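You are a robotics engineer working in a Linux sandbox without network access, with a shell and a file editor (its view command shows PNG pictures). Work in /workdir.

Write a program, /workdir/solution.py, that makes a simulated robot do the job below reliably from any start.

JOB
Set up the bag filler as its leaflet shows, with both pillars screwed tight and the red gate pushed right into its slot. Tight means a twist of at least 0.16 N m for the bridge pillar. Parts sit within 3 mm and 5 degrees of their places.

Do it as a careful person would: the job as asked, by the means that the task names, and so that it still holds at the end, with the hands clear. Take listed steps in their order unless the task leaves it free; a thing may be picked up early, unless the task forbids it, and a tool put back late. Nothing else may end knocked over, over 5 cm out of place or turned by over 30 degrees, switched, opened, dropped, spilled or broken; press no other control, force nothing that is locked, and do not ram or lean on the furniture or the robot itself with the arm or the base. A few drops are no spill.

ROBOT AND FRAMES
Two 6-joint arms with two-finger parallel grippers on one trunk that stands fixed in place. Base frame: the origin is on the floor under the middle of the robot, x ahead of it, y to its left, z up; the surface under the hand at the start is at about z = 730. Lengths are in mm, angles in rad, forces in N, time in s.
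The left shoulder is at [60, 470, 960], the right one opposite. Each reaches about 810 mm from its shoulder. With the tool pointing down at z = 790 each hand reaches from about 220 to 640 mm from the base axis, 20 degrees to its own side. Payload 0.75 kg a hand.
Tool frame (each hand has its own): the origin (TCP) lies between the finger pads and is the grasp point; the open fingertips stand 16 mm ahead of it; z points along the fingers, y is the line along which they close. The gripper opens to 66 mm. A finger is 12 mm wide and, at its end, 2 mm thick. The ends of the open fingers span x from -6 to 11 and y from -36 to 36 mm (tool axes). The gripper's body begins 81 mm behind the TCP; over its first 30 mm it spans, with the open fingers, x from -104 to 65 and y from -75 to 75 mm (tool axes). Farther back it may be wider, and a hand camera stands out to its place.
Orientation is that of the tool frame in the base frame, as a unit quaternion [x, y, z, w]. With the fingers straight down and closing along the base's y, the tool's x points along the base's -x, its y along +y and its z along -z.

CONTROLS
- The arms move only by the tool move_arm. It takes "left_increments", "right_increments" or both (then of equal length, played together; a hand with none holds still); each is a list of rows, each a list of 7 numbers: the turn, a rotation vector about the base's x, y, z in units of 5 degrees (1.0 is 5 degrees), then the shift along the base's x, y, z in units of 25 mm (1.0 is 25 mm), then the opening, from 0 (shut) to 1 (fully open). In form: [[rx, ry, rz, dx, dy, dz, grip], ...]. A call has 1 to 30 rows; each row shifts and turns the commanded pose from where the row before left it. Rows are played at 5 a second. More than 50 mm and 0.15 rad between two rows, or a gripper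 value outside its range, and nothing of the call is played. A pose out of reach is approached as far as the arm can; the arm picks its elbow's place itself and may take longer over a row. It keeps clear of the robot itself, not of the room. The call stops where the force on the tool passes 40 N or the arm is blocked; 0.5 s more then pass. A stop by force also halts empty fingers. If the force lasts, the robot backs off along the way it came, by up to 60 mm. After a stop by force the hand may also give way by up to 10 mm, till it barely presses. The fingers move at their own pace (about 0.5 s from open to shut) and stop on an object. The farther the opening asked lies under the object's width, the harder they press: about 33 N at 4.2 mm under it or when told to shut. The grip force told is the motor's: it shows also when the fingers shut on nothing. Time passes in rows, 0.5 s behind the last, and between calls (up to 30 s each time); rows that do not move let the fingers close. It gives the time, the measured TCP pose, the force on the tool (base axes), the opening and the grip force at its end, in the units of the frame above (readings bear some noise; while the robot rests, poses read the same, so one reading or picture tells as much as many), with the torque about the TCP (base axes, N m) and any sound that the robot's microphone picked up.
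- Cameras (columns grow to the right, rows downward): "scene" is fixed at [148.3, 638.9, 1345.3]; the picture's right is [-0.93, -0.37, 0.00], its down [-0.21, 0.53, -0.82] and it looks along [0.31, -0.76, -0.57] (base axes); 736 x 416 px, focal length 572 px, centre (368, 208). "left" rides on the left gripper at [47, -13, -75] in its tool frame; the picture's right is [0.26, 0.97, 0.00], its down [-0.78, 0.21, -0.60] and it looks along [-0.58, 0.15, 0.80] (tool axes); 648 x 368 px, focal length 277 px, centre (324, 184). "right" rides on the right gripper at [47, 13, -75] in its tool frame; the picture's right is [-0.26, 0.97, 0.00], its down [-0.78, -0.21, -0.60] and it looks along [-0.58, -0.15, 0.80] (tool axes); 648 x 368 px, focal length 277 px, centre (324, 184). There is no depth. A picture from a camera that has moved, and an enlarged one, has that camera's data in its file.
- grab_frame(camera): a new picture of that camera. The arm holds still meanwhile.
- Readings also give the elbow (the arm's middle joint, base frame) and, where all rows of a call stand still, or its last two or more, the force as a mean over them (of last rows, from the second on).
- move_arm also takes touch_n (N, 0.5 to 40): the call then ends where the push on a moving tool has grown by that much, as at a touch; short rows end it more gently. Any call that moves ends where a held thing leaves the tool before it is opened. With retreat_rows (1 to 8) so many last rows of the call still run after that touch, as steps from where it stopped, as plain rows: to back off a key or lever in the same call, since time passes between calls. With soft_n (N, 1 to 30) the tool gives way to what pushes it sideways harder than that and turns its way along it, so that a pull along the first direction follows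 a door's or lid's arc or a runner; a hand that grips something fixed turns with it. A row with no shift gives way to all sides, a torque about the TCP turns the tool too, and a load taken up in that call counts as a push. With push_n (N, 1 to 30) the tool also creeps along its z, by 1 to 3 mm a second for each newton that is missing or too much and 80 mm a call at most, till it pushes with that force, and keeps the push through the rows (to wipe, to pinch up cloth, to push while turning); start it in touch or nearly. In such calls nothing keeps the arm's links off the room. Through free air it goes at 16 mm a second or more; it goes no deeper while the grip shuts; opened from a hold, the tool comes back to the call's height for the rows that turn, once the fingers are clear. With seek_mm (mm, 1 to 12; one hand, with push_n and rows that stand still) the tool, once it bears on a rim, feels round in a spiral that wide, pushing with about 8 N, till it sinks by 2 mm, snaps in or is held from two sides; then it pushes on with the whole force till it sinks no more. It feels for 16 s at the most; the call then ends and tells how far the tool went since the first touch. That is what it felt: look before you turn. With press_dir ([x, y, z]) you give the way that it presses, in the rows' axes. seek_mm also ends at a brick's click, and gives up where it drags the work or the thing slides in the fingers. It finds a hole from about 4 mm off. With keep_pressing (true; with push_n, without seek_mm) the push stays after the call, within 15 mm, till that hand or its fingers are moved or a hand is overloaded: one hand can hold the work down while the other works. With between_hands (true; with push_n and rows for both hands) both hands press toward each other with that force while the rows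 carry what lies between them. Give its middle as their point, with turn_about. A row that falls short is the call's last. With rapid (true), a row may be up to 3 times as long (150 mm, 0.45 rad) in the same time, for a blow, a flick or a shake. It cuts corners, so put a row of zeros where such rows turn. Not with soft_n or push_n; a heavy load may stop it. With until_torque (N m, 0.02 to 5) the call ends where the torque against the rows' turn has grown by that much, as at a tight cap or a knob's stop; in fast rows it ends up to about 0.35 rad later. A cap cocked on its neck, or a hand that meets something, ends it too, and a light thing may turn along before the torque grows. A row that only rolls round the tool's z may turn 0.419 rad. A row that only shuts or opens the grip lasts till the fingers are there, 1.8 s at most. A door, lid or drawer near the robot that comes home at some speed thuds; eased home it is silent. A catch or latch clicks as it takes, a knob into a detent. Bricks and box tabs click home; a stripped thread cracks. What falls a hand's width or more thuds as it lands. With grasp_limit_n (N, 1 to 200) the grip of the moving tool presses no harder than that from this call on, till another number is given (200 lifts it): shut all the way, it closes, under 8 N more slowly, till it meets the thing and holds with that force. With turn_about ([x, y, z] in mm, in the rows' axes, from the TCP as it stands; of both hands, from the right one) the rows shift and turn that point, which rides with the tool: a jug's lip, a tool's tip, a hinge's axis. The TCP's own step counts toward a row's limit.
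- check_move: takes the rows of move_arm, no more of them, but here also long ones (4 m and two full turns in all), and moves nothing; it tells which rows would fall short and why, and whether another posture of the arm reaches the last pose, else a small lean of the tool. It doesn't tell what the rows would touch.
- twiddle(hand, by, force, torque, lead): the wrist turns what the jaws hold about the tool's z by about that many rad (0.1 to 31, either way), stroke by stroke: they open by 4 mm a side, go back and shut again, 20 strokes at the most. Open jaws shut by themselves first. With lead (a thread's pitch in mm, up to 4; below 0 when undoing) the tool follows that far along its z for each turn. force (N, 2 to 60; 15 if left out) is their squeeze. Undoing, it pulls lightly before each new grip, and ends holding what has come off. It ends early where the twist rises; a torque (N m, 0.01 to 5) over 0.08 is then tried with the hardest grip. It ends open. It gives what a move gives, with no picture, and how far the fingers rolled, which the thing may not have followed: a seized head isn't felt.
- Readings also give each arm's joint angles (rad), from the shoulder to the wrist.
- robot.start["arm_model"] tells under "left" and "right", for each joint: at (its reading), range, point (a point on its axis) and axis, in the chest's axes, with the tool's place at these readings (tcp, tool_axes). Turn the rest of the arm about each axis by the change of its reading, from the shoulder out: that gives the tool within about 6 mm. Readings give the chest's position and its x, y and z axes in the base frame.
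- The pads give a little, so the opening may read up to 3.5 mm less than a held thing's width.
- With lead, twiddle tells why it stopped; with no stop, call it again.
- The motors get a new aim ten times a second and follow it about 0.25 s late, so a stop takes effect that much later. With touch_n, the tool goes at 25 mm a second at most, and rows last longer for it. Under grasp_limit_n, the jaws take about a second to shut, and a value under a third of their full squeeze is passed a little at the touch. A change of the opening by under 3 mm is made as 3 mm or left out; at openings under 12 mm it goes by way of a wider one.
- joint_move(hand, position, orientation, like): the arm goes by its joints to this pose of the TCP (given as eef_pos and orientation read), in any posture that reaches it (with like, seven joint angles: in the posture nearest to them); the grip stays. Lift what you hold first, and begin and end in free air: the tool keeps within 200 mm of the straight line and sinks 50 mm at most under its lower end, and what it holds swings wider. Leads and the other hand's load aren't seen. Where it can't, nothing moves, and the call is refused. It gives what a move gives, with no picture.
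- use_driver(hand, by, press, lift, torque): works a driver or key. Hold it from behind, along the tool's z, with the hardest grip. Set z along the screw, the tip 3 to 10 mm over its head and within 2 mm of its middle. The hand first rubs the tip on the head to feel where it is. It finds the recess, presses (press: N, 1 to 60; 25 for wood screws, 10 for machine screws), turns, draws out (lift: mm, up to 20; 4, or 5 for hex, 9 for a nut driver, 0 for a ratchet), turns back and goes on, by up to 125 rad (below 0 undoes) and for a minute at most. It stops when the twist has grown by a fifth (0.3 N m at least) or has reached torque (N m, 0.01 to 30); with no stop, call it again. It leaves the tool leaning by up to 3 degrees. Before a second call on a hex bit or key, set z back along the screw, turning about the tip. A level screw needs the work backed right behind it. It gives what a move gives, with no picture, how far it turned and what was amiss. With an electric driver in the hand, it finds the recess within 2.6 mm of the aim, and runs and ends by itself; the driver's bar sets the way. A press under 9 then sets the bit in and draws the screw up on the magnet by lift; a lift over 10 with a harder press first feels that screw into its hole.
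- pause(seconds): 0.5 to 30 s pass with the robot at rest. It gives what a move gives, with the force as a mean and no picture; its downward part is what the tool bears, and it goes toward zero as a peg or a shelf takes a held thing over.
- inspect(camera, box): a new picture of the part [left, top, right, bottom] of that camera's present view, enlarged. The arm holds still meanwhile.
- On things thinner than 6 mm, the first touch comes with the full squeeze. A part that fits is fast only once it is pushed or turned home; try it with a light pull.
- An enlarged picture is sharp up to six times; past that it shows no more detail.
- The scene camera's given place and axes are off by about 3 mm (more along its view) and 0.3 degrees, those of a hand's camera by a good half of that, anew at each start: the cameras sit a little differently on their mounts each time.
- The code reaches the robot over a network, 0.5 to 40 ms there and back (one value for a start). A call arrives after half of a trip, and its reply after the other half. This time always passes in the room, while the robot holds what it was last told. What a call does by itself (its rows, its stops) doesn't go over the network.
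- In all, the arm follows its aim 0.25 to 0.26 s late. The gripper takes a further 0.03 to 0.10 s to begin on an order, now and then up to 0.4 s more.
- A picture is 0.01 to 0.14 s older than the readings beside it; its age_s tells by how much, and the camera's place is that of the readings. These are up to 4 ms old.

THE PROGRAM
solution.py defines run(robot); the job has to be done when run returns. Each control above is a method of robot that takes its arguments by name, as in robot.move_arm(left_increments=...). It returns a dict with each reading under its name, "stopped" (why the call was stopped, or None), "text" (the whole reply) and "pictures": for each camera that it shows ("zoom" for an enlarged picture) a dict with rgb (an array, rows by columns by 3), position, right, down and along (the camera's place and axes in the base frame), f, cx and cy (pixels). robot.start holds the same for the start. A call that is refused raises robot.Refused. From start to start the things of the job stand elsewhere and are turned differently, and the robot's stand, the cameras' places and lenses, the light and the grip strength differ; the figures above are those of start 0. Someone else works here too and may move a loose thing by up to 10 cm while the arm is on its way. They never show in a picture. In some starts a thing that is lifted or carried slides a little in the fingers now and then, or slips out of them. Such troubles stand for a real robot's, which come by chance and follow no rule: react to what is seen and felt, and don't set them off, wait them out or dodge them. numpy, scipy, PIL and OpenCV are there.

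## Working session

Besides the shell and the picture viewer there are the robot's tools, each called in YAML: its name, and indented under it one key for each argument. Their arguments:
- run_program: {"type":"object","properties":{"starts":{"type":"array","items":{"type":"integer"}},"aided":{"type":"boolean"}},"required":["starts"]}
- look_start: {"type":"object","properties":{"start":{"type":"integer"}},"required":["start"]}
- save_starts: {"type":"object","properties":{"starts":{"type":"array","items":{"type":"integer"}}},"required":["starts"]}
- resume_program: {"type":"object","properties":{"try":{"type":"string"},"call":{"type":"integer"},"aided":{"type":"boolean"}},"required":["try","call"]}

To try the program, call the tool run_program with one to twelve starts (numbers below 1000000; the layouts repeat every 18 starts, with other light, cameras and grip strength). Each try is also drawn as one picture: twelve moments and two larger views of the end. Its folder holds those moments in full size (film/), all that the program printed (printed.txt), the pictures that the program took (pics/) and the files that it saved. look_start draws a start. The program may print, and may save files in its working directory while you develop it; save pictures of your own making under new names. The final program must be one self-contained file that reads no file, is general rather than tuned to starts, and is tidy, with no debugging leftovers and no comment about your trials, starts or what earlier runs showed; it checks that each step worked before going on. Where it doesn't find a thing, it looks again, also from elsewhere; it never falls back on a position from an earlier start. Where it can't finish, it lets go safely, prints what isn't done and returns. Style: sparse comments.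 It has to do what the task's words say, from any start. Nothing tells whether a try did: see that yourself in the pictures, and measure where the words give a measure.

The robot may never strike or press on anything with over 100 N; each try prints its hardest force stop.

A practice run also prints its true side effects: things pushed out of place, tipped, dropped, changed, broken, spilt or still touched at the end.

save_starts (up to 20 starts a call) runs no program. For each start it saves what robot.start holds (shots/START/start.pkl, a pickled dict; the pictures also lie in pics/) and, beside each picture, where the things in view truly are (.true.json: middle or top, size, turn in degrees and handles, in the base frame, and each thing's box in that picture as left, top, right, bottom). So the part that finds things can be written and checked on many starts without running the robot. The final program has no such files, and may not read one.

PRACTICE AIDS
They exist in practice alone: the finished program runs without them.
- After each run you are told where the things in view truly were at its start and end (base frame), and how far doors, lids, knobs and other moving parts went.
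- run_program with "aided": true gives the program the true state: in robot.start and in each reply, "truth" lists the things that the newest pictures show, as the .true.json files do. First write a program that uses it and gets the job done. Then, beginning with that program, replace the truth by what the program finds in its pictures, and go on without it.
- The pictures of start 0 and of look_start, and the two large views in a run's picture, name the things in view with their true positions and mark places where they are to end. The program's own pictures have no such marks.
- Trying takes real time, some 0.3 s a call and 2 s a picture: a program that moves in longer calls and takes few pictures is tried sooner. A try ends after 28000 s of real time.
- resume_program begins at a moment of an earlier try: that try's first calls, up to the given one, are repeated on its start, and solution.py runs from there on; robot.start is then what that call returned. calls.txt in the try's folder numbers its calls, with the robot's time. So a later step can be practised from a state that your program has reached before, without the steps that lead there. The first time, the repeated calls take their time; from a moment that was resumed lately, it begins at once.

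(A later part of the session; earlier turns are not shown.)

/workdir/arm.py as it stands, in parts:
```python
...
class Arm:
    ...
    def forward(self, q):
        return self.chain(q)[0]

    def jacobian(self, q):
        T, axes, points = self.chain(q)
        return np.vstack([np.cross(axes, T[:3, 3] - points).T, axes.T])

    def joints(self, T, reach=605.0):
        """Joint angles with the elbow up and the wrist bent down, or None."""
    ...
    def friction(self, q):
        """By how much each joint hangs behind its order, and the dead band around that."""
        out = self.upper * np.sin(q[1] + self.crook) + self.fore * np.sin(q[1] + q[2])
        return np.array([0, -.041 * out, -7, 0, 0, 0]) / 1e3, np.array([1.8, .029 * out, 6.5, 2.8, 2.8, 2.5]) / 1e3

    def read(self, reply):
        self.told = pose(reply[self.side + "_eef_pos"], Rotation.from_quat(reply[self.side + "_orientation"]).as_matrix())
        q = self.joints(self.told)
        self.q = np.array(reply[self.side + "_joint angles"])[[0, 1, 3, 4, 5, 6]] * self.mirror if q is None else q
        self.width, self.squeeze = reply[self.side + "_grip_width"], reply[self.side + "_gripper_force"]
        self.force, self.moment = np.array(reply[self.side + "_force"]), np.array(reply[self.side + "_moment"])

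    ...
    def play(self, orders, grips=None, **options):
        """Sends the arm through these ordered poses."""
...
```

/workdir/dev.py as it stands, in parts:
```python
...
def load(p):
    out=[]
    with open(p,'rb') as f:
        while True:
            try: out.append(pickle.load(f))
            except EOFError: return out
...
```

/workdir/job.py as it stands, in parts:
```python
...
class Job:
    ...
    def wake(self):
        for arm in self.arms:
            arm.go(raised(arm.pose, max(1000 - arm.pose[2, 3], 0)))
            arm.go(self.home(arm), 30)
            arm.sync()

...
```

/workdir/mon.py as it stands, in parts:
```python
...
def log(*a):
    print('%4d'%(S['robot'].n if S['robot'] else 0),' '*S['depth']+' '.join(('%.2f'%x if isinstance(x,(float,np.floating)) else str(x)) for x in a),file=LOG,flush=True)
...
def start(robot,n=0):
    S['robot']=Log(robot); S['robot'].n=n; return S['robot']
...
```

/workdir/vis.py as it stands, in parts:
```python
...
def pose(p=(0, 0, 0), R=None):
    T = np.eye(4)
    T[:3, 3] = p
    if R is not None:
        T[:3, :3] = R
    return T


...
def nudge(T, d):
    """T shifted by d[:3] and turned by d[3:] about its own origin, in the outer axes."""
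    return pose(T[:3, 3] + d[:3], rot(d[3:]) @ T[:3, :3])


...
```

```bash
cd /workdir && cat > j1.py <<'E'
import sys; from dev import *; from job import *
job=pickle.load(open('runs/r015/state_484.pkl','rb')); L=load('runs/016_start3/log.pkl')
np.set_printoptions(precision=1,suppress=True,linewidth=220,formatter={'float':lambda v:'%6.1f'%v})
for n,(name,k,r) in enumerate(L[1:],485):
    if name!='move_arm': continue
    a=job.arms[0 if 'left_increments' in k else 1]; rows=k[a.side+'_increments']
    o0=a.joints(a.order); q0=a.q
    for row in rows: a.order=nudge(a.order,np.r_[np.array(row[3:6])*25,np.array(row[:3])*np.radians(5)])
    a.read(r); o=a.joints(a.order)
    if 545<=n<=613: print(n,len(rows),'do',(o-o0)*1e3,'dq',(a.q-q0)*1e3,'o-q',(o-a.q-a.friction(a.q)[0])*1e3)
print(a.q*100,a.friction(a.q)[0]*1e3,a.friction(a.q)[1]*1e3); print(a.jacobian(a.q)[:3]/100)
E
python3 j1.py
```

```text
546 3 do [  -0.7   -0.7   43.6    4.5  -37.7   -7.1] dq [   0.2    5.1   28.4    4.3  -26.4   -9.1] o-q [  -5.6    5.6    9.4    5.3  -12.8   -3.0]
548 1 do [  -0.2  -30.6    9.8    0.0  -17.2    5.7] dq [  -0.3    1.6   -1.3   -0.1  -11.1    4.1] o-q [  -5.4  -26.5   20.5    5.4  -18.9   -1.3]
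549 1 do [   0.2    0.6    1.1   -5.8   12.4    1.1] dq [   0.1   -3.0    1.4   -4.8   13.7    2.8] o-q [  -5.4  -22.9   20.3    4.4  -20.2   -3.0]
550 1 do [   0.0   -0.5    9.7    7.6  -19.8   -6.9] dq [   0.7   -0.3    7.4   -1.6  -17.3   -0.3] o-q [  -6.1  -23.1   22.6   13.6  -22.7   -9.7]
551 1 do [  -0.1    0.3    0.4    4.9   -0.8   -2.0] dq [  -1.2   -0.9   12.0   11.9  -10.3   -7.6] o-q [  -5.0  -21.9   11.1    6.6  -13.2   -4.0]
552 1 do [  -0.1   -2.4  -12.2   -7.9    0.7    5.0] dq [   0.2    2.8  -19.1   -5.4    9.8    4.4] o-q [  -5.4  -27.1   18.0    4.0  -22.3   -3.4]
553 1 do [   0.3   34.7    3.1   -2.0   11.1    2.7] dq [   0.3   -3.3   15.5   -2.0   -4.4    3.0] o-q [  -5.3   10.9    5.7    4.0   -6.8   -3.7]
554 1 do [  -0.0   -0.6   -4.5    6.3  -16.7   -7.5] dq [   0.6    4.5   -3.0   -2.0   -9.5   -0.3] o-q [  -5.9    5.8    4.2   12.3  -14.0  -10.9]
555 1 do [  -0.5  -30.6   -3.1    4.0   10.6   -2.9] dq [   0.4    0.0  -22.2    7.9   18.6   -6.4] o-q [  -6.8  -24.8   23.3    8.4  -22.0   -7.4]
556 1 do [  -0.9   -3.3   19.2   -9.5   -6.8    8.3] dq [  -1.0    2.0   20.6   -3.1   -8.2    0.2] o-q [  -6.6  -30.0   21.9    2.0  -20.6    0.7]
557 1 do [  -0.4   -2.1  -14.0    0.7    5.6    2.1] dq [   0.2    0.6  -14.3   -1.7    8.7    8.9] o-q [  -7.2  -32.7   22.3    4.4  -23.6   -6.0]
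559 1 do [   0.3   -5.7   17.6    0.0   -8.1   -7.3] dq [  -1.0   -7.7   22.7   -0.3  -18.0   -7.7] o-q [  -5.9  -30.8   17.3    4.7  -13.7   -5.7]
560 1 do [   0.6   -1.0   -7.4    5.6    3.0    0.5] dq [   0.4    0.1   -4.6   -2.5    4.2    2.0] o-q [  -5.8  -31.9   14.5   12.9  -14.9   -7.2]
561 1 do [   0.5   -0.2   -0.4    3.8    2.2   -0.2] dq [  -0.3   -2.0    0.4    8.6   -0.2   -3.3] o-q [  -5.0  -30.2   13.7    8.1  -12.6   -4.0]
562 1 do [   0.6    0.4    0.4   -9.5    1.7    5.2] dq [  -0.1    0.8   -2.1   -4.3    7.5    0.4] o-q [  -4.3  -30.6   16.2    2.9  -18.3    0.9]
563 1 do [   3.5    0.5    0.5   -0.0   -7.1    2.5] dq [   0.8   -1.9    2.5   -3.2   -3.8    9.5] o-q [  -1.6  -28.2   14.2    6.1  -21.5   -6.1]
564 1 do [   0.5   32.0    6.7    5.2   -2.3   -8.0] dq [  -0.1    1.3   20.7    6.6  -18.6  -12.1] o-q [  -1.0    2.5    0.1    4.7   -5.2   -2.0]
565 1 do [   0.6    4.2  -27.0   -7.2   21.6    7.5] dq [   0.2   -2.1  -25.5   -6.4   22.8    7.5] o-q [  -0.6    8.8   -1.4    3.8   -6.3   -1.9]
566 1 do [   0.7    1.8   15.2    5.1  -10.3   -0.6] dq [   0.5    3.0   -1.1    2.1   -0.0   -0.1] o-q [  -0.5    7.6   14.9    6.7  -16.6   -2.4]
567 1 do [   0.1    0.9    1.1   -5.6   -1.8   -0.5] dq [   0.5    0.1    9.6   -1.5   -7.6   -1.2] o-q [  -0.9    8.4    6.4    2.6  -10.8   -1.8]
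568 1 do [  -0.5  -34.7  -10.2    5.8   -2.8   -4.9] dq [   2.5   -1.3    0.1   -2.3   -5.0   -0.3] o-q [  -3.9  -24.9   -3.9   10.8   -8.6   -6.3]
570 1 do [  -2.6   -0.4   -0.7   -0.0    6.1    6.6] dq [   0.0   -3.7   -0.0    8.1   -2.5   -0.1] o-q [  -6.5  -21.6   -4.6    2.7   -0.0    0.4]
571 1 do [  -3.0   35.3   -9.5   -5.6   13.5    0.7] dq [  -1.7    8.5  -24.6   -5.2   30.1    3.4] o-q [  -7.9    5.3   10.5    2.3  -16.6   -2.3]
572 1 do [  -1.4  -30.9   19.2   -0.1  -16.6   -6.8] dq [  -0.3    5.4    5.7   -2.9  -14.4   -5.6] o-q [  -8.9  -31.0   24.0    5.0  -18.8   -3.5]
573 1 do [  -0.7   -0.8  -18.3    4.9   12.7    7.4] dq [   0.1   -3.8    0.5    3.2    4.5    6.1] o-q [  -9.7  -28.1    5.2    6.8  -10.6   -2.2]
574 1 do [  -0.6    0.5   13.7   -6.4    0.1   -4.9] dq [  -0.9   -0.4   -0.2   -1.9    2.7   -0.1] o-q [  -9.4  -27.2   19.1    2.4  -13.2   -7.0]
575 1 do [   0.0    0.7    1.0    0.3   -6.4   -1.6] dq [  -0.4   -0.5    0.4    0.1    0.3   -0.3] o-q [  -9.0  -26.0   19.7    2.6  -19.9   -8.2]
576 1 do [   0.2   31.4    1.2    0.6   -3.0   -1.5] dq [  -0.5   -1.1   10.4   -0.9  -10.6   -5.5] o-q [  -8.3    6.4   10.5    4.1  -12.2   -4.2]
577 1 do [   0.3   -0.6   -8.2    6.9   -0.2    5.5] dq [  -0.7    3.2  -10.0    5.6    0.2    3.3] o-q [  -7.3    2.7   12.3    5.4  -12.6   -2.0]
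578 1 do [   0.6   -0.0    0.3   -5.9    9.8   -0.5] dq [  -0.7    1.9   -4.5   -2.6   10.6    2.8] o-q [  -6.0    0.8   17.1    2.1  -13.4   -5.3]
579 1 do [   6.4  -31.9   14.3   -0.8  -13.0   -3.8] dq [   1.9   -0.4   13.3   -3.0  -10.4   -5.9] o-q [  -1.5  -30.7   18.0    4.2  -15.9   -3.2]
581 1 do [  -0.4   -2.0  -14.3    7.5    5.7    4.4] dq [   0.3   -6.0   -2.1    5.6    4.0    0.6] o-q [  -2.2  -26.8    5.9    6.1  -14.2    0.6]
582 1 do [  -0.2    0.5    0.6   -7.3   -5.7    1.9] dq [   0.8    2.5   -7.5   -2.5   -7.9    3.9] o-q [  -3.2  -28.8   13.9    1.3  -12.1   -1.4]
583 1 do [  -0.5   20.1    5.7   -2.7   12.8    0.2] dq [  -0.7   -0.6    4.4   -2.1    8.7    0.3] o-q [  -3.0   -8.0   15.3    0.8   -8.0   -1.5]
584 1 do [   0.3    1.2   10.7    8.3  -16.5   -8.0] dq [  -0.3   -0.7    2.4    3.4   -4.8   -8.9] o-q [  -2.4   -6.1   23.6    5.7  -19.8   -0.5]
585 1 do [  -0.0    1.4    5.5    0.5   -6.8   -1.5] dq [   1.0   -0.2    2.8   -2.1   -4.7    0.5] o-q [  -3.4   -4.5   26.4    8.3  -21.8   -2.6]
587 2 do [  -1.9  -38.5  -35.5   -3.3   32.9   10.9] dq [  -0.3  -17.5   -5.7   -0.3   16.0   10.1] o-q [  -5.0  -25.6   -3.5    5.2   -5.0   -1.8]
589 1 do [  -0.9   42.2   19.1    2.1  -16.2   -8.5] dq [  -0.6    7.5    1.8    1.2   -4.7   -5.3] o-q [  -5.3    9.1   13.8    6.2  -16.5   -5.0]
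590 1 do [   0.7    4.1    5.3   -7.8   -5.0    6.8] dq [  -0.1    2.9    9.3   -1.8  -10.5    3.3] o-q [  -4.5   10.3    9.7    0.3  -11.0   -1.4]
591 1 do [   0.3    1.5    3.3    0.7   -2.6   -6.8] dq [  -0.6    6.6   -3.4   -1.8    3.3   -1.6] o-q [  -3.7    5.2   16.4    2.7  -16.9   -6.6]
592 1 do [   0.3   -0.3   -0.6    7.7   -0.6   -1.6] dq [  -0.5   -0.6    5.9    5.7   -3.9  -11.3] o-q [  -3.0    5.5   10.0    4.7  -13.6    3.2]
593 1 do [   0.2  -32.1  -12.1   -0.1   -1.1    7.8] dq [   0.7    1.0  -26.9   -3.0    7.9   15.3] o-q [  -3.4  -27.6   24.8    7.6  -22.6   -4.3]
594 1 do [   0.2   32.8   16.1    0.5   -0.9   -5.3] dq [  -0.5   -1.9   40.3    4.7  -19.4   -6.9] o-q [  -2.7    7.1    0.7    3.5   -4.1   -2.7]
595 1 do [   1.9    2.9  -24.2   -6.2   18.5    5.5] dq [   0.6   -0.7  -15.4   -5.6   17.4    5.7] o-q [  -1.4   10.6   -8.1    2.9   -3.0   -2.9]
596 1 do [   0.1   -0.2   -0.6    6.4  -11.5   -7.2] dq [   0.0    0.5   -7.3    2.7   -2.7   -7.2] o-q [  -1.3    9.9   -1.4    6.6  -11.8   -2.9]
597 1 do [   0.2    0.8   12.6   -6.3    9.1    6.8] dq [   1.0    4.9   -5.9   -5.3   10.5    6.2] o-q [  -2.1    5.9   17.0    5.6  -13.2   -2.4]
598 1 do [  -0.4    0.0    0.1    5.5   -3.3   -4.3] dq [   0.5   -1.2   12.4    0.7   -5.1   -1.5] o-q [  -3.0    7.0    4.7   10.4  -11.4   -5.2]
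600 1 do [  -2.7  -34.3  -11.3    2.6   -8.1   -1.7] dq [  -0.1    1.9  -20.1    8.2    2.3   -5.1] o-q [  -5.5  -29.1   13.5    4.8  -21.9   -1.7]
601 1 do [  -1.0   -3.7   15.5   -8.6   -5.5    6.7] dq [   0.0  -10.5   28.1   -5.5  -21.8    2.2] o-q [  -6.5  -22.4    0.8    1.6   -5.5    2.8]
602 1 do [  -1.0   35.3  -17.6   -0.2   17.3    2.2] dq [  -0.7    5.9  -22.5   -1.6   26.2    6.1] o-q [  -6.8    7.1    5.7    3.1  -14.4   -1.0]
603 1 do [   0.2    1.8    9.3   -0.4   -3.8   -5.1] dq [   1.2    2.4    8.1   -3.6  -10.6   -0.5] o-q [  -7.8    6.4    6.9    6.4   -7.5   -5.6]
604 1 do [  -0.8   -0.5   -0.7    5.8    2.6   -2.1] dq [  -1.3   -0.1    3.9    4.7   -1.3   -2.8] o-q [  -7.3    6.0    2.3    7.4   -3.6   -4.9]
605 1 do [  -0.3  -31.4   -5.5    1.7   -0.3   -1.3] dq [   0.4   -1.1  -20.1   -0.9   12.9    0.3] o-q [  -8.1  -24.3   16.9   10.0  -16.9   -6.5]
606 1 do [  -0.6   -0.3   17.3    1.3  -10.8   -0.9] dq [   0.2   -2.0   27.3   -0.6  -20.7   -3.6] o-q [  -8.9  -22.7    6.9   11.9   -6.9   -3.8]
607 1 do [  -0.7   -1.6   -7.3    2.0    4.3    5.9] dq [  -1.2    0.6  -13.5    5.2   12.3    5.1] o-q [  -8.5  -24.8   13.1    8.7  -15.0   -2.9]
608 1 do [   0.2   32.4    6.2   -8.8   -0.6   -4.6] dq [  -1.1    2.8    0.8   -1.6   -0.9   -2.8] o-q [  -7.1    4.9   18.5    1.4  -14.6   -4.7]
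609 1 do [   6.3   -0.2   -0.3   -0.0    0.3   -0.5] dq [   0.3    1.4    2.8   -1.9    2.1   -1.0] o-q [  -1.2    3.2   15.4    3.3  -16.4   -4.2]
611 1 do [   0.3  -28.8  -10.7    7.4   -3.9   -0.4] dq [   3.9    1.2   -1.6    1.2   -4.7    4.6] o-q [  -4.7  -26.7    6.3    9.5  -15.6   -9.2]
612 1 do [  -3.4   -1.4   -1.8   -9.1    6.6   -2.0] dq [   0.5   -2.0    0.9   -4.0   -0.3   -2.9] o-q [  -8.6  -26.2    3.6    4.4   -8.7   -8.3]
613 1 do [  -2.0   -0.9   -1.1   -0.0    1.5    8.1] dq [  -1.3   -1.2   -1.6   -2.3    0.8    2.5] o-q [  -9.3  -25.8    4.2    6.7   -8.0   -2.6]
[  79.1   87.2   73.3   24.5  129.5  -76.5] [   0.0  -23.3   -7.0    0.0    0.0    0.0] [   1.8   16.5    6.5    2.8    2.8    2.5]
[[  -4.7   -0.4   -1.4   -1.3   -1.5   -0.0]
 [   4.0   -0.4   -1.4    1.3   -1.3    0.0]
 [   0.0   -6.2   -3.5    0.5   -0.5    0.0]]
```

```bash
cd /workdir && cat > j2.py <<'E'
import sys; from dev import *; from job import *
np.set_printoptions(precision=1,suppress=True,linewidth=220,formatter={'float':lambda v:'%6.1f'%v})
def series(path,state):
    job=pickle.load(open('runs/r015/state_%d.pkl'%state,'rb')); L=load(path); out=[]
    for n,(name,k,r) in (list(enumerate(L))[state+1:] if state==20 else enumerate(L[1:],state+1)):
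        if name!='move_arm': continue
        a=job.arms[0 if 'left_increments' in k else 1]; rows=k[a.side+'_increments']
        o0=a.joints(a.order,620); q0=a.q
        for row in rows: a.order=nudge(a.order,np.r_[np.array(row[3:6])*25,np.array(row[:3])*np.radians(5)])
        a.read(r); o=a.joints(a.order,620)
        d=np.linalg.norm(a.order[:3,3]-a.order[:3,2]*a.hand-a.shoulder)
        qr=np.array(r[a.side+'_joint angles'])[[0,1,3,4,5,6]]*a.mirror
        out.append((n,a.side[0],len(rows),d,r['t'],(o-o0)*1e3,(a.q-q0)*1e3,(o-a.q-a.friction(a.q)[0])*1e3,(qr-a.q)*1e3,a.width))
    return out
if __name__=='__main__':
    for s in series('runs/016_start3/log.pkl',484):
        if s[0]<562: print(s[0],s[1],s[2],'%.1f %.1f'%s[3:5],'do',s[5],'dq',s[6],'o-q',s[7],'qr-q',s[8][[1,2,4]])
E
python3 j2.py
```

```text
485 l 17 402.3 675.2 do [ -74.1 -658.9 1103.6   12.7 -629.0 1167.5] dq [ -70.9 -671.0 1081.5   14.4 -614.9 1158.5] o-q [  -3.9   -2.4    0.6   -2.6   -9.9   11.0] qr-q [   0.1    0.4   -1.3]
487 l 1 402.3 676.4 do [   0.0    0.0    0.0    0.0    0.0    0.0] dq [  -3.2   -2.9    4.9   -0.2   -6.5    3.2] o-q [  -0.7    0.4   -4.3   -2.4   -3.4    7.8] qr-q [  -0.1   -1.5    2.2]
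488 l 5 412.1 677.9 do [   4.9  202.1  -43.6   -7.0 -149.1    3.6] dq [   0.1  176.2  -27.9  -12.1 -149.8   12.1] o-q [   4.1   27.1  -20.0    2.7   -2.8   -0.8] qr-q [  -0.3    0.4   -0.1]
490 l 1 412.2 678.8 do [   2.8    0.6   -0.3   12.6   -0.3  -11.9] dq [   1.5    3.3   -5.6   14.3   -2.6  -12.4] o-q [   5.4   24.5  -14.7    1.0   -0.5   -0.3] qr-q [   0.5    1.1    0.5]
491 l 1 409.8 679.5 do [   1.3    0.5   10.7   -5.9   11.1    0.2] dq [   0.7    0.5    1.4   -0.0    8.9   -6.4] o-q [   6.0   24.5   -5.4   -4.9    1.7    6.3] qr-q [  -0.1   -0.4    0.6]
492 l 6 405.1 681.2 do [  -3.2  104.3   20.7   -7.1 -129.9   12.2] dq [   0.4  106.5   19.4   -1.0 -122.4    0.2] o-q [   2.4   22.3   -4.1  -11.0   -5.8   18.3] qr-q [  -0.6    1.2   -1.0]
494 l 1 408.2 682.1 do [   2.2   -0.6  -13.8   -7.6   -2.4   13.7] dq [   2.3    0.7    0.2  -15.3   -5.9   25.4] o-q [   2.3   21.0  -18.0   -3.3   -2.2    6.7] qr-q [   0.7    1.0   -0.1]
495 l 1 408.4 682.8 do [   0.4  -20.5   -0.9   10.9    5.7  -15.2] dq [   0.3   -0.2   -3.7   11.8    1.9  -18.1] o-q [   2.4    0.6  -15.2   -4.2    1.5    9.6] qr-q [   0.9    0.7   -1.0]
496 l 1 408.3 683.5 do [  -0.5   -0.2    0.4   -5.1    4.3    5.9] dq [  -0.2   -0.6    0.3    5.2   -0.7   -4.4] o-q [   2.2    1.0  -15.2  -14.5    6.6   19.9] qr-q [  -0.5   -0.6   -0.2]
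497 l 1 408.2 684.3 do [  -0.6    0.0    0.5   -7.3    4.3    8.6] dq [   0.5   -0.1   -0.9  -15.9    8.3   17.7] o-q [   1.1    1.1  -13.8   -5.9    2.6   10.7] qr-q [  -0.5    0.2    0.5]
498 l 1 408.2 685.2 do [   0.0    0.0    0.0    0.0    0.0    0.0] dq [   0.3   -0.2   -1.0   -0.5    1.3    2.5] o-q [   0.8    1.3  -12.7   -5.5    1.2    8.2] qr-q [  -0.3    1.3   -0.9]
499 l 7 412.2 687.1 do [   0.3  -85.3  -18.0    5.3   99.3   -4.7] dq [  -0.1  -76.6  -19.7   -2.1   99.9    1.2] o-q [   1.3   -7.3  -11.0    2.0    0.6    2.3] qr-q [  -0.7    0.0    0.2]
501 l 23 581.5 692.6 do [ -32.0  567.7 -1076.4  -79.6  578.6  415.1] dq [ -30.1  530.0 -1053.2  -72.6  560.4  409.2] o-q [  -0.7   37.3  -34.2   -5.1   18.8    8.3] qr-q [   2.3   -2.8    3.8]
503 l 4 581.8 694.1 do [   5.0   29.0   -2.8    5.1  -34.5    1.4] dq [   0.0   32.3   -6.9   -1.3  -23.2    3.8] o-q [   4.3   34.1  -30.0    1.3    7.5    5.9] qr-q [   1.0   -0.9    0.9]
505 l 1 580.1 695.0 do [   2.0    3.0   19.3    1.7  -10.9   -6.5] dq [   3.5    4.5   10.0   -0.1   -8.0    1.6] o-q [   2.7   32.6  -20.8    3.2    4.6   -2.3] qr-q [  -1.4    3.1   -2.1]
506 l 1 580.9 695.7 do [  -0.2   -0.3   -9.0  -10.3  -10.1   -1.5] dq [   0.1    2.2    4.0   -4.3  -15.7   -3.7] o-q [   2.4   30.1  -33.8   -2.8   10.2   -0.1] qr-q [   1.3   -2.9    5.5]
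507 l 1 581.9 696.4 do [  -0.4    1.8  -12.5    6.5   14.9    7.4] dq [   0.0    0.8   -1.5    0.0    0.8   -0.0] o-q [   2.0   31.1  -44.8    3.7   24.4    7.4] qr-q [   0.5   -1.3    2.8]
508 l 1 582.2 697.1 do [  -0.2  -32.0   -2.5    2.0    2.4    2.5] dq [   0.2   -1.3   -6.6    7.4   13.7    1.5] o-q [   1.5    0.4  -40.7   -1.7   13.0    8.4] qr-q [  -0.1    1.2   -0.9]
509 l 1 582.2 697.9 do [  -0.5   -0.2   -0.5   -8.6  -10.9    0.4] dq [  -0.0   -1.8   -1.6   -5.5  -10.2    0.3] o-q [   1.0    2.0  -39.7   -4.9   12.4    8.5] qr-q [   0.7   -0.2    2.3]
510 l 1 580.6 698.6 do [  -0.3   29.6   18.9   -0.1    7.8    0.3] dq [  -0.0   -0.4    6.9   -0.7    5.6   -1.0] o-q [   0.7   32.0  -27.7   -4.3   14.5    9.7] qr-q [   1.0   -0.1    2.6]
511 l 1 581.4 699.3 do [  -0.3   -0.3   -9.2    0.5  -10.5    1.8] dq [  -0.4    3.4   -8.7    0.9    1.5    1.9] o-q [   0.8   28.3  -28.2   -4.6    2.5    9.7] qr-q [  -1.4    1.6   -0.8]
513 l 1 582.0 700.2 do [   1.4    9.3   -7.3    2.9    4.6   -5.9] dq [   0.4    7.0   -5.9   -2.2   -1.5    1.2] o-q [   1.8   30.6  -29.6    0.5    8.7    2.6] qr-q [  -2.4    5.4   -4.3]
514 l 2 580.7 701.1 do [  -0.0    3.2   14.7   -0.7   -5.1    1.7] dq [   0.0    1.0   13.8    1.0  -12.2    2.4] o-q [   1.8   32.8  -28.7   -1.2   15.8    1.9] qr-q [  -2.4    3.6   -3.0]
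515 l 1 580.6 701.9 do [  -0.0    3.3    2.1   -0.7   -5.1    1.2] dq [  -0.1   -1.2    2.9    0.2   -3.7    1.2] o-q [   1.9   37.2  -29.5   -2.2   14.5    1.8] qr-q [  -1.2    0.7    0.7]
516 l 1 580.4 702.7 do [  -0.0    3.3    1.7   -0.7   -5.0    0.5] dq [  -0.1    1.1    1.9    0.4   -4.9    0.1] o-q [   2.0   39.5  -29.7   -3.3   14.3    2.2] qr-q [  -0.2    0.8    0.6]
517 l 1 580.3 703.4 do [  -0.0    3.4    1.6   -0.7   -5.0    0.5] dq [   0.6    3.0    0.9   -0.3   -3.8    1.0] o-q [   1.4   39.8  -28.9   -3.8   13.2    1.7] qr-q [   0.7    1.9   -0.6]
518 l 1 580.1 704.1 do [  -0.0    3.4    1.5   -0.7   -4.9    0.5] dq [   0.6   -0.1    5.3   -2.0   -7.5    1.8] o-q [   0.7   43.3  -32.7   -2.5   15.8    0.4] qr-q [   1.8   -3.4    3.0]
519 l 1 579.6 704.9 do [  -0.2  -27.4    6.0    0.0   -3.8    3.5] dq [  -0.6    2.2   -4.4    1.9    4.5   -1.5] o-q [   1.1   13.7  -22.4   -4.4    7.6    5.5] qr-q [  -0.4    1.0   -1.5]
520 l 1 579.6 705.8 do [   0.0    0.0    0.0    0.0    0.0    0.0] dq [  -0.2    0.4   11.0    1.0   -7.0   -1.0] o-q [   1.3   13.2  -33.4   -5.4   14.6    6.4] qr-q [  -0.8    4.0   -1.5]
521 l 7 582.9 707.7 do [  -0.8  -64.1  -38.2    8.9   88.3  -13.4] dq [   0.2  -52.0  -34.6    2.5   86.3   -4.5] o-q [   0.4    1.1  -37.1    0.9   16.5   -2.5] qr-q [   1.1   -0.4    1.2]
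524 l 24 361.3 713.3 do [ 644.8 -1287.8 1311.2   83.7  176.8 -645.7] dq [ 642.5 -1303.8 1268.2   85.9  200.7 -650.4] o-q [   2.7    3.9    5.9   -1.3   -7.4    2.2] qr-q [   0.9    0.4   -0.6]
525 r 19 470.8 717.6 do [ 716.3  803.9 -527.7  212.3 -538.9 -981.8] dq [ 707.3  801.2 -529.6  200.7 -522.4 -973.1] o-q [  -0.9    9.0    9.5    8.1  -22.8  -10.1] qr-q [   0.2    0.3   -0.4]
527 r 1 470.8 718.8 do [   0.0    0.0    0.0    0.0    0.0    0.0] dq [  -0.7    0.1   -0.5    2.5   -5.8   -2.6] o-q [  -0.2    9.0   10.1    5.5  -17.0   -7.5] qr-q [   0.1   -1.2    0.4]
528 r 4 488.7 720.1 do [  33.2  182.1  -96.5   19.5  -84.0   13.4] dq [  34.2  172.8  -76.2   18.5  -93.6    5.7] o-q [  -1.3   19.3  -10.2    6.6   -7.4    0.2] qr-q [   0.2    0.0    2.0]
530 r 1 488.9 721.0 do [   0.0    0.6   -1.2    5.2   -7.5    0.4] dq [   0.9    3.7   -5.9    5.8   -5.8    5.5] o-q [  -2.1   16.2   -5.5    6.0   -9.1   -4.9] qr-q [  -0.5   -1.1    1.8]
531 r 7 484.2 723.0 do [  -4.0   87.7   26.0   25.9  -86.8  -44.5] dq [  -1.3   88.8   12.1   26.9  -89.8  -46.1] o-q [  -4.8   15.1    8.3    5.0   -6.0   -3.3] qr-q [  -0.3    0.7   -0.4]
533 r 1 484.3 723.9 do [  -0.5   -0.7   -0.4   -6.2    8.0    8.6] dq [  -0.4    4.8    0.6   -0.8    9.1    0.7] o-q [  -4.8    9.6    7.3   -0.4   -7.2    4.7] qr-q [  -0.1    0.2    0.4]
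534 r 1 486.9 724.6 do [  -0.6  -23.5  -14.6    7.6   -5.7    2.7] dq [  -0.3   -1.0    0.0    9.2   -7.2    8.3] o-q [  -5.1  -12.9   -7.4   -2.0   -5.8   -0.9] qr-q [   0.9   -0.9    2.6]
535 r 1 487.4 725.3 do [  -0.7   -2.5   -2.3   -6.7    6.0  -11.1] dq [   0.6   -1.5   -1.2   -4.9    0.2  -10.0] o-q [  -6.5  -13.9   -8.5   -3.8   -0.1   -2.1] qr-q [   1.4   -1.7    2.4]
536 r 1 487.6 726.0 do [  -0.8   -1.6   -1.3   -3.4    3.6    8.3] dq [  -0.1   -0.6   -8.9  -13.0   11.0   14.0] o-q [  -7.2  -14.9   -0.9    5.7   -7.5   -7.8] qr-q [   0.0    2.2   -1.7]
537 r 1 485.5 726.8 do [  -0.0    0.1   11.3    3.7    4.9   -2.2] dq [  -2.0   -4.1    5.3    7.4    1.5   -8.6] o-q [  -5.2  -10.7    5.2    2.0   -4.1   -1.5] qr-q [   0.1   -0.1    0.8]
538 r 1 484.9 727.5 do [   4.5   26.2    3.7    3.4  -11.1    2.0] dq [   1.3    0.6   -0.0   -1.6   -5.7    8.9] o-q [  -2.0   14.9    8.9    7.1   -9.4   -8.3] qr-q [  -0.5   -0.0   -0.4]
539 r 1 484.6 728.3 do [   0.4    0.9    1.5    0.8    0.2   -5.5] dq [   1.0    1.5   -0.5    4.8    1.6  -10.8] o-q [  -2.6   14.3   10.9    3.1  -10.9   -3.0] qr-q [  -0.0    2.5   -1.1]
540 r 1 484.4 729.1 do [  -0.6    0.2    1.0   -8.7   -0.8    6.7] dq [  -0.2    0.3    0.9   -3.1   -1.1    3.1] o-q [  -3.0   14.2   10.9   -2.5  -10.6    0.6] qr-q [  -0.3    1.6    0.0]
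541 r 1 484.4 730.6 do [   0.0    0.0    0.0    0.0    0.0    0.0] dq [   0.8   -0.1    0.7   -6.9   -1.2    9.7] o-q [  -3.8   14.3   10.2    4.3   -9.4   -9.1] qr-q [  -0.3    0.9    1.3]
542 r 8 489.6 732.7 do [   2.1  -95.9  -28.8  -27.9   85.6   37.7] dq [   1.0  -53.7  -21.7  -28.0   84.7   38.5] o-q [  -2.7  -27.9    3.1    4.4   -8.5   -9.9] qr-q [  -0.5   -0.5    0.6]
544 r 12 585.5 736.0 do [-199.9  267.0 -740.3  -13.8  531.4  -95.3] dq [-198.0  231.1 -731.5  -14.5  524.5 -100.3] o-q [  -4.6   11.4   -5.7    5.0   -1.5   -5.0] qr-q [   2.3   -4.0    3.1]
546 r 3 582.0 737.4 do [  -0.7   -0.7   43.6    4.5  -37.7   -7.1] dq [   0.2    5.1   28.4    4.3  -26.4   -9.1] o-q [  -5.6    5.6    9.4    5.3  -12.8   -3.0] qr-q [  -0.8    0.6    0.5]
548 r 1 581.2 738.3 do [  -0.2  -30.6    9.8    0.0  -17.2    5.7] dq [  -0.3    1.6   -1.3   -0.1  -11.1    4.1] o-q [  -5.4  -26.5   20.5    5.4  -18.9   -1.3] qr-q [  -1.4    3.9   -1.4]
549 r 1 581.1 739.0 do [   0.2    0.6    1.1   -5.8   12.4    1.1] dq [   0.1   -3.0    1.4   -4.8   13.7    2.8] o-q [  -5.4  -22.9   20.3    4.4  -20.2   -3.0] qr-q [   0.6   -0.5    0.9]
550 r 1 580.2 739.7 do [   0.0   -0.5    9.7    7.6  -19.8   -6.9] dq [   0.7   -0.3    7.4   -1.6  -17.3   -0.3] o-q [  -6.1  -23.1   22.6   13.6  -22.7   -9.7] qr-q [   0.9   -0.8    1.2]
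551 r 1 580.2 740.4 do [  -0.1    0.3    0.4    4.9   -0.8   -2.0] dq [  -1.2   -0.9   12.0   11.9  -10.3   -7.6] o-q [  -5.0  -21.9   11.1    6.6  -13.2   -4.0] qr-q [   1.8   -2.8    2.5]
552 r 1 581.3 741.3 do [  -0.1   -2.4  -12.2   -7.9    0.7    5.0] dq [   0.2    2.8  -19.1   -5.4    9.8    4.4] o-q [  -5.4  -27.1   18.0    4.0  -22.3   -3.4] qr-q [  -1.0    4.3   -2.3]
553 r 1 581.0 742.2 do [   0.3   34.7    3.1   -2.0   11.1    2.7] dq [   0.3   -3.3   15.5   -2.0   -4.4    3.0] o-q [  -5.3   10.9    5.7    4.0   -6.8   -3.7] qr-q [   2.3   -2.2    4.1]
554 r 1 581.4 742.9 do [  -0.0   -0.6   -4.5    6.3  -16.7   -7.5] dq [   0.6    4.5   -3.0   -2.0   -9.5   -0.3] o-q [  -5.9    5.8    4.2   12.3  -14.0  -10.9] qr-q [   2.8   -3.3    2.6]
555 r 1 581.6 743.6 do [  -0.5  -30.6   -3.1    4.0   10.6   -2.9] dq [   0.4    0.0  -22.2    7.9   18.6   -6.4] o-q [  -6.8  -24.8   23.3    8.4  -22.0   -7.4] qr-q [   0.8   -3.0    4.0]
556 r 1 580.0 744.4 do [  -0.9   -3.3   19.2   -9.5   -6.8    8.3] dq [  -1.0    2.0   20.6   -3.1   -8.2    0.2] o-q [  -6.6  -30.0   21.9    2.0  -20.6    0.7] qr-q [   0.8    0.4    1.2]
557 r 1 581.2 745.1 do [  -0.4   -2.1  -14.0    0.7    5.6    2.1] dq [   0.2    0.6  -14.3   -1.7    8.7    8.9] o-q [  -7.2  -32.7   22.3    4.4  -23.6   -6.0] qr-q [  -1.8    3.8   -0.5]
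559 r 1 579.7 746.0 do [   0.3   -5.7   17.6    0.0   -8.1   -7.3] dq [  -1.0   -7.7   22.7   -0.3  -18.0   -7.7] o-q [  -5.9  -30.8   17.3    4.7  -13.7   -5.7] qr-q [   0.9   -2.9    3.5]
560 r 1 580.3 746.7 do [   0.6   -1.0   -7.4    5.6    3.0    0.5] dq [   0.4    0.1   -4.6   -2.5    4.2    2.0] o-q [  -5.8  -31.9   14.5   12.9  -14.9   -7.2] qr-q [  -1.2    1.6   -0.7]
561 r 1 580.3 747.4 do [   0.5   -0.2   -0.4    3.8    2.2   -0.2] dq [  -0.3   -2.0    0.4    8.6   -0.2   -3.3] o-q [  -5.0  -30.2   13.7    8.1  -12.6   -4.0] qr-q [   0.8   -0.8    1.5]
```

```bash
cd /workdir && cat > solution.py <<'E'
import sys; sys.path.insert(0,'/workdir')
from mon import *
np.set_printoptions(precision=1,suppress=True,linewidth=220,formatter={'float':lambda v:'%6.1f'%v})
def run(robot):
    job=Job(start(robot)); job.wake(); a=job.arms[1]
    def show(tag,r,q0):
        a.read(r); o=a.joints(a.order)
        log('%-12s'%tag,'%.2f'%r['t'],'dq',(a.q-q0)*1e3,'o-q',(o-a.q-a.friction(a.q)[0])*1e3,'p',a.told[:3,3]); return a.q
    for T in (pose((458,-3,930),aim(np.radians(89),np.radians(18))),pose((350,-130,850),aim(.8,.1))):
        a.go(T); q=a.q
        for k in range(3): q=show('pause',job.robot.pause(seconds=.5),q)
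        for k in range(4): q=show('zero',a.play([a.order]),q)
        for j,st,n in ((2,4,8),(2,-4,10),(3,3,6),(3,-3,8),(4,3,6),(4,-3,8)):
            for k in range(n):
                q=show('j%d %+d'%(j,st),a.play([a.forward(a.joints(a.order)+np.eye(6)[j]*st/1e3)]),q)
                if k%2: q=show('  pause',job.robot.pause(seconds=.7),q)
E
```

```text
(no output)
```

run_program:
  starts: [3]
  aided: true

```text
start 3: the program ran to its end; ended at 151 s after 160 calls; force stops 0; side effects: none; picture: runs/017_start3/film.png
truly, at the start (base frame, mm): catch cup middle [370.0, 153.0, 758.0], turned -90.0 degrees; hopper bridge middle [320.0, 0.0, 760.0], turned -90.0 degrees; slide gate middle [356.0, 228.0, 763.0], turned -90.0 degrees; button hopper middle [490.0, -190.0, 782.0], turned -90.0 degrees; hopper cover middle [350.0, -190.0, 754.0], turned -90.0 degrees; bridge pillar middle [500.0, 215.0, 788.0], turned -90.0 degrees; bridge pillar middle [500.0, 155.0, 788.0], turned -90.0 degrees; filler board middle [400.0, 0.0, 744.0], turned -90.0 degrees; filler base middle [460.0, 0.0, 753.0], turned -90.0 degrees; bag filler leaflet middle [696.0, 85.0, 863.0], turned -85.0 degrees
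truly, at the end (base frame, mm): catch cup middle [370.0, 153.0, 758.0], turned -90.0 degrees; hopper bridge middle [320.0, 0.0, 760.0], turned -90.0 degrees; slide gate middle [356.0, 228.0, 763.0], turned -90.0 degrees; button hopper middle [490.0, -190.0, 782.0], turned -90.0 degrees; hopper cover middle [350.0, -190.0, 754.0], turned -90.0 degrees; bridge pillar middle [500.0, 215.0, 788.0], turned -90.0 degrees; bridge pillar middle [500.0, 155.0, 788.0], turned -90.0 degrees; filler board middle [400.0, 0.0, 744.0], turned -90.0 degrees; filler base middle [460.0, 0.0, 753.0], turned -90.0 degrees; bag filler leaflet middle [696.0, 85.0, 863.0], turned -85.0 degrees
```

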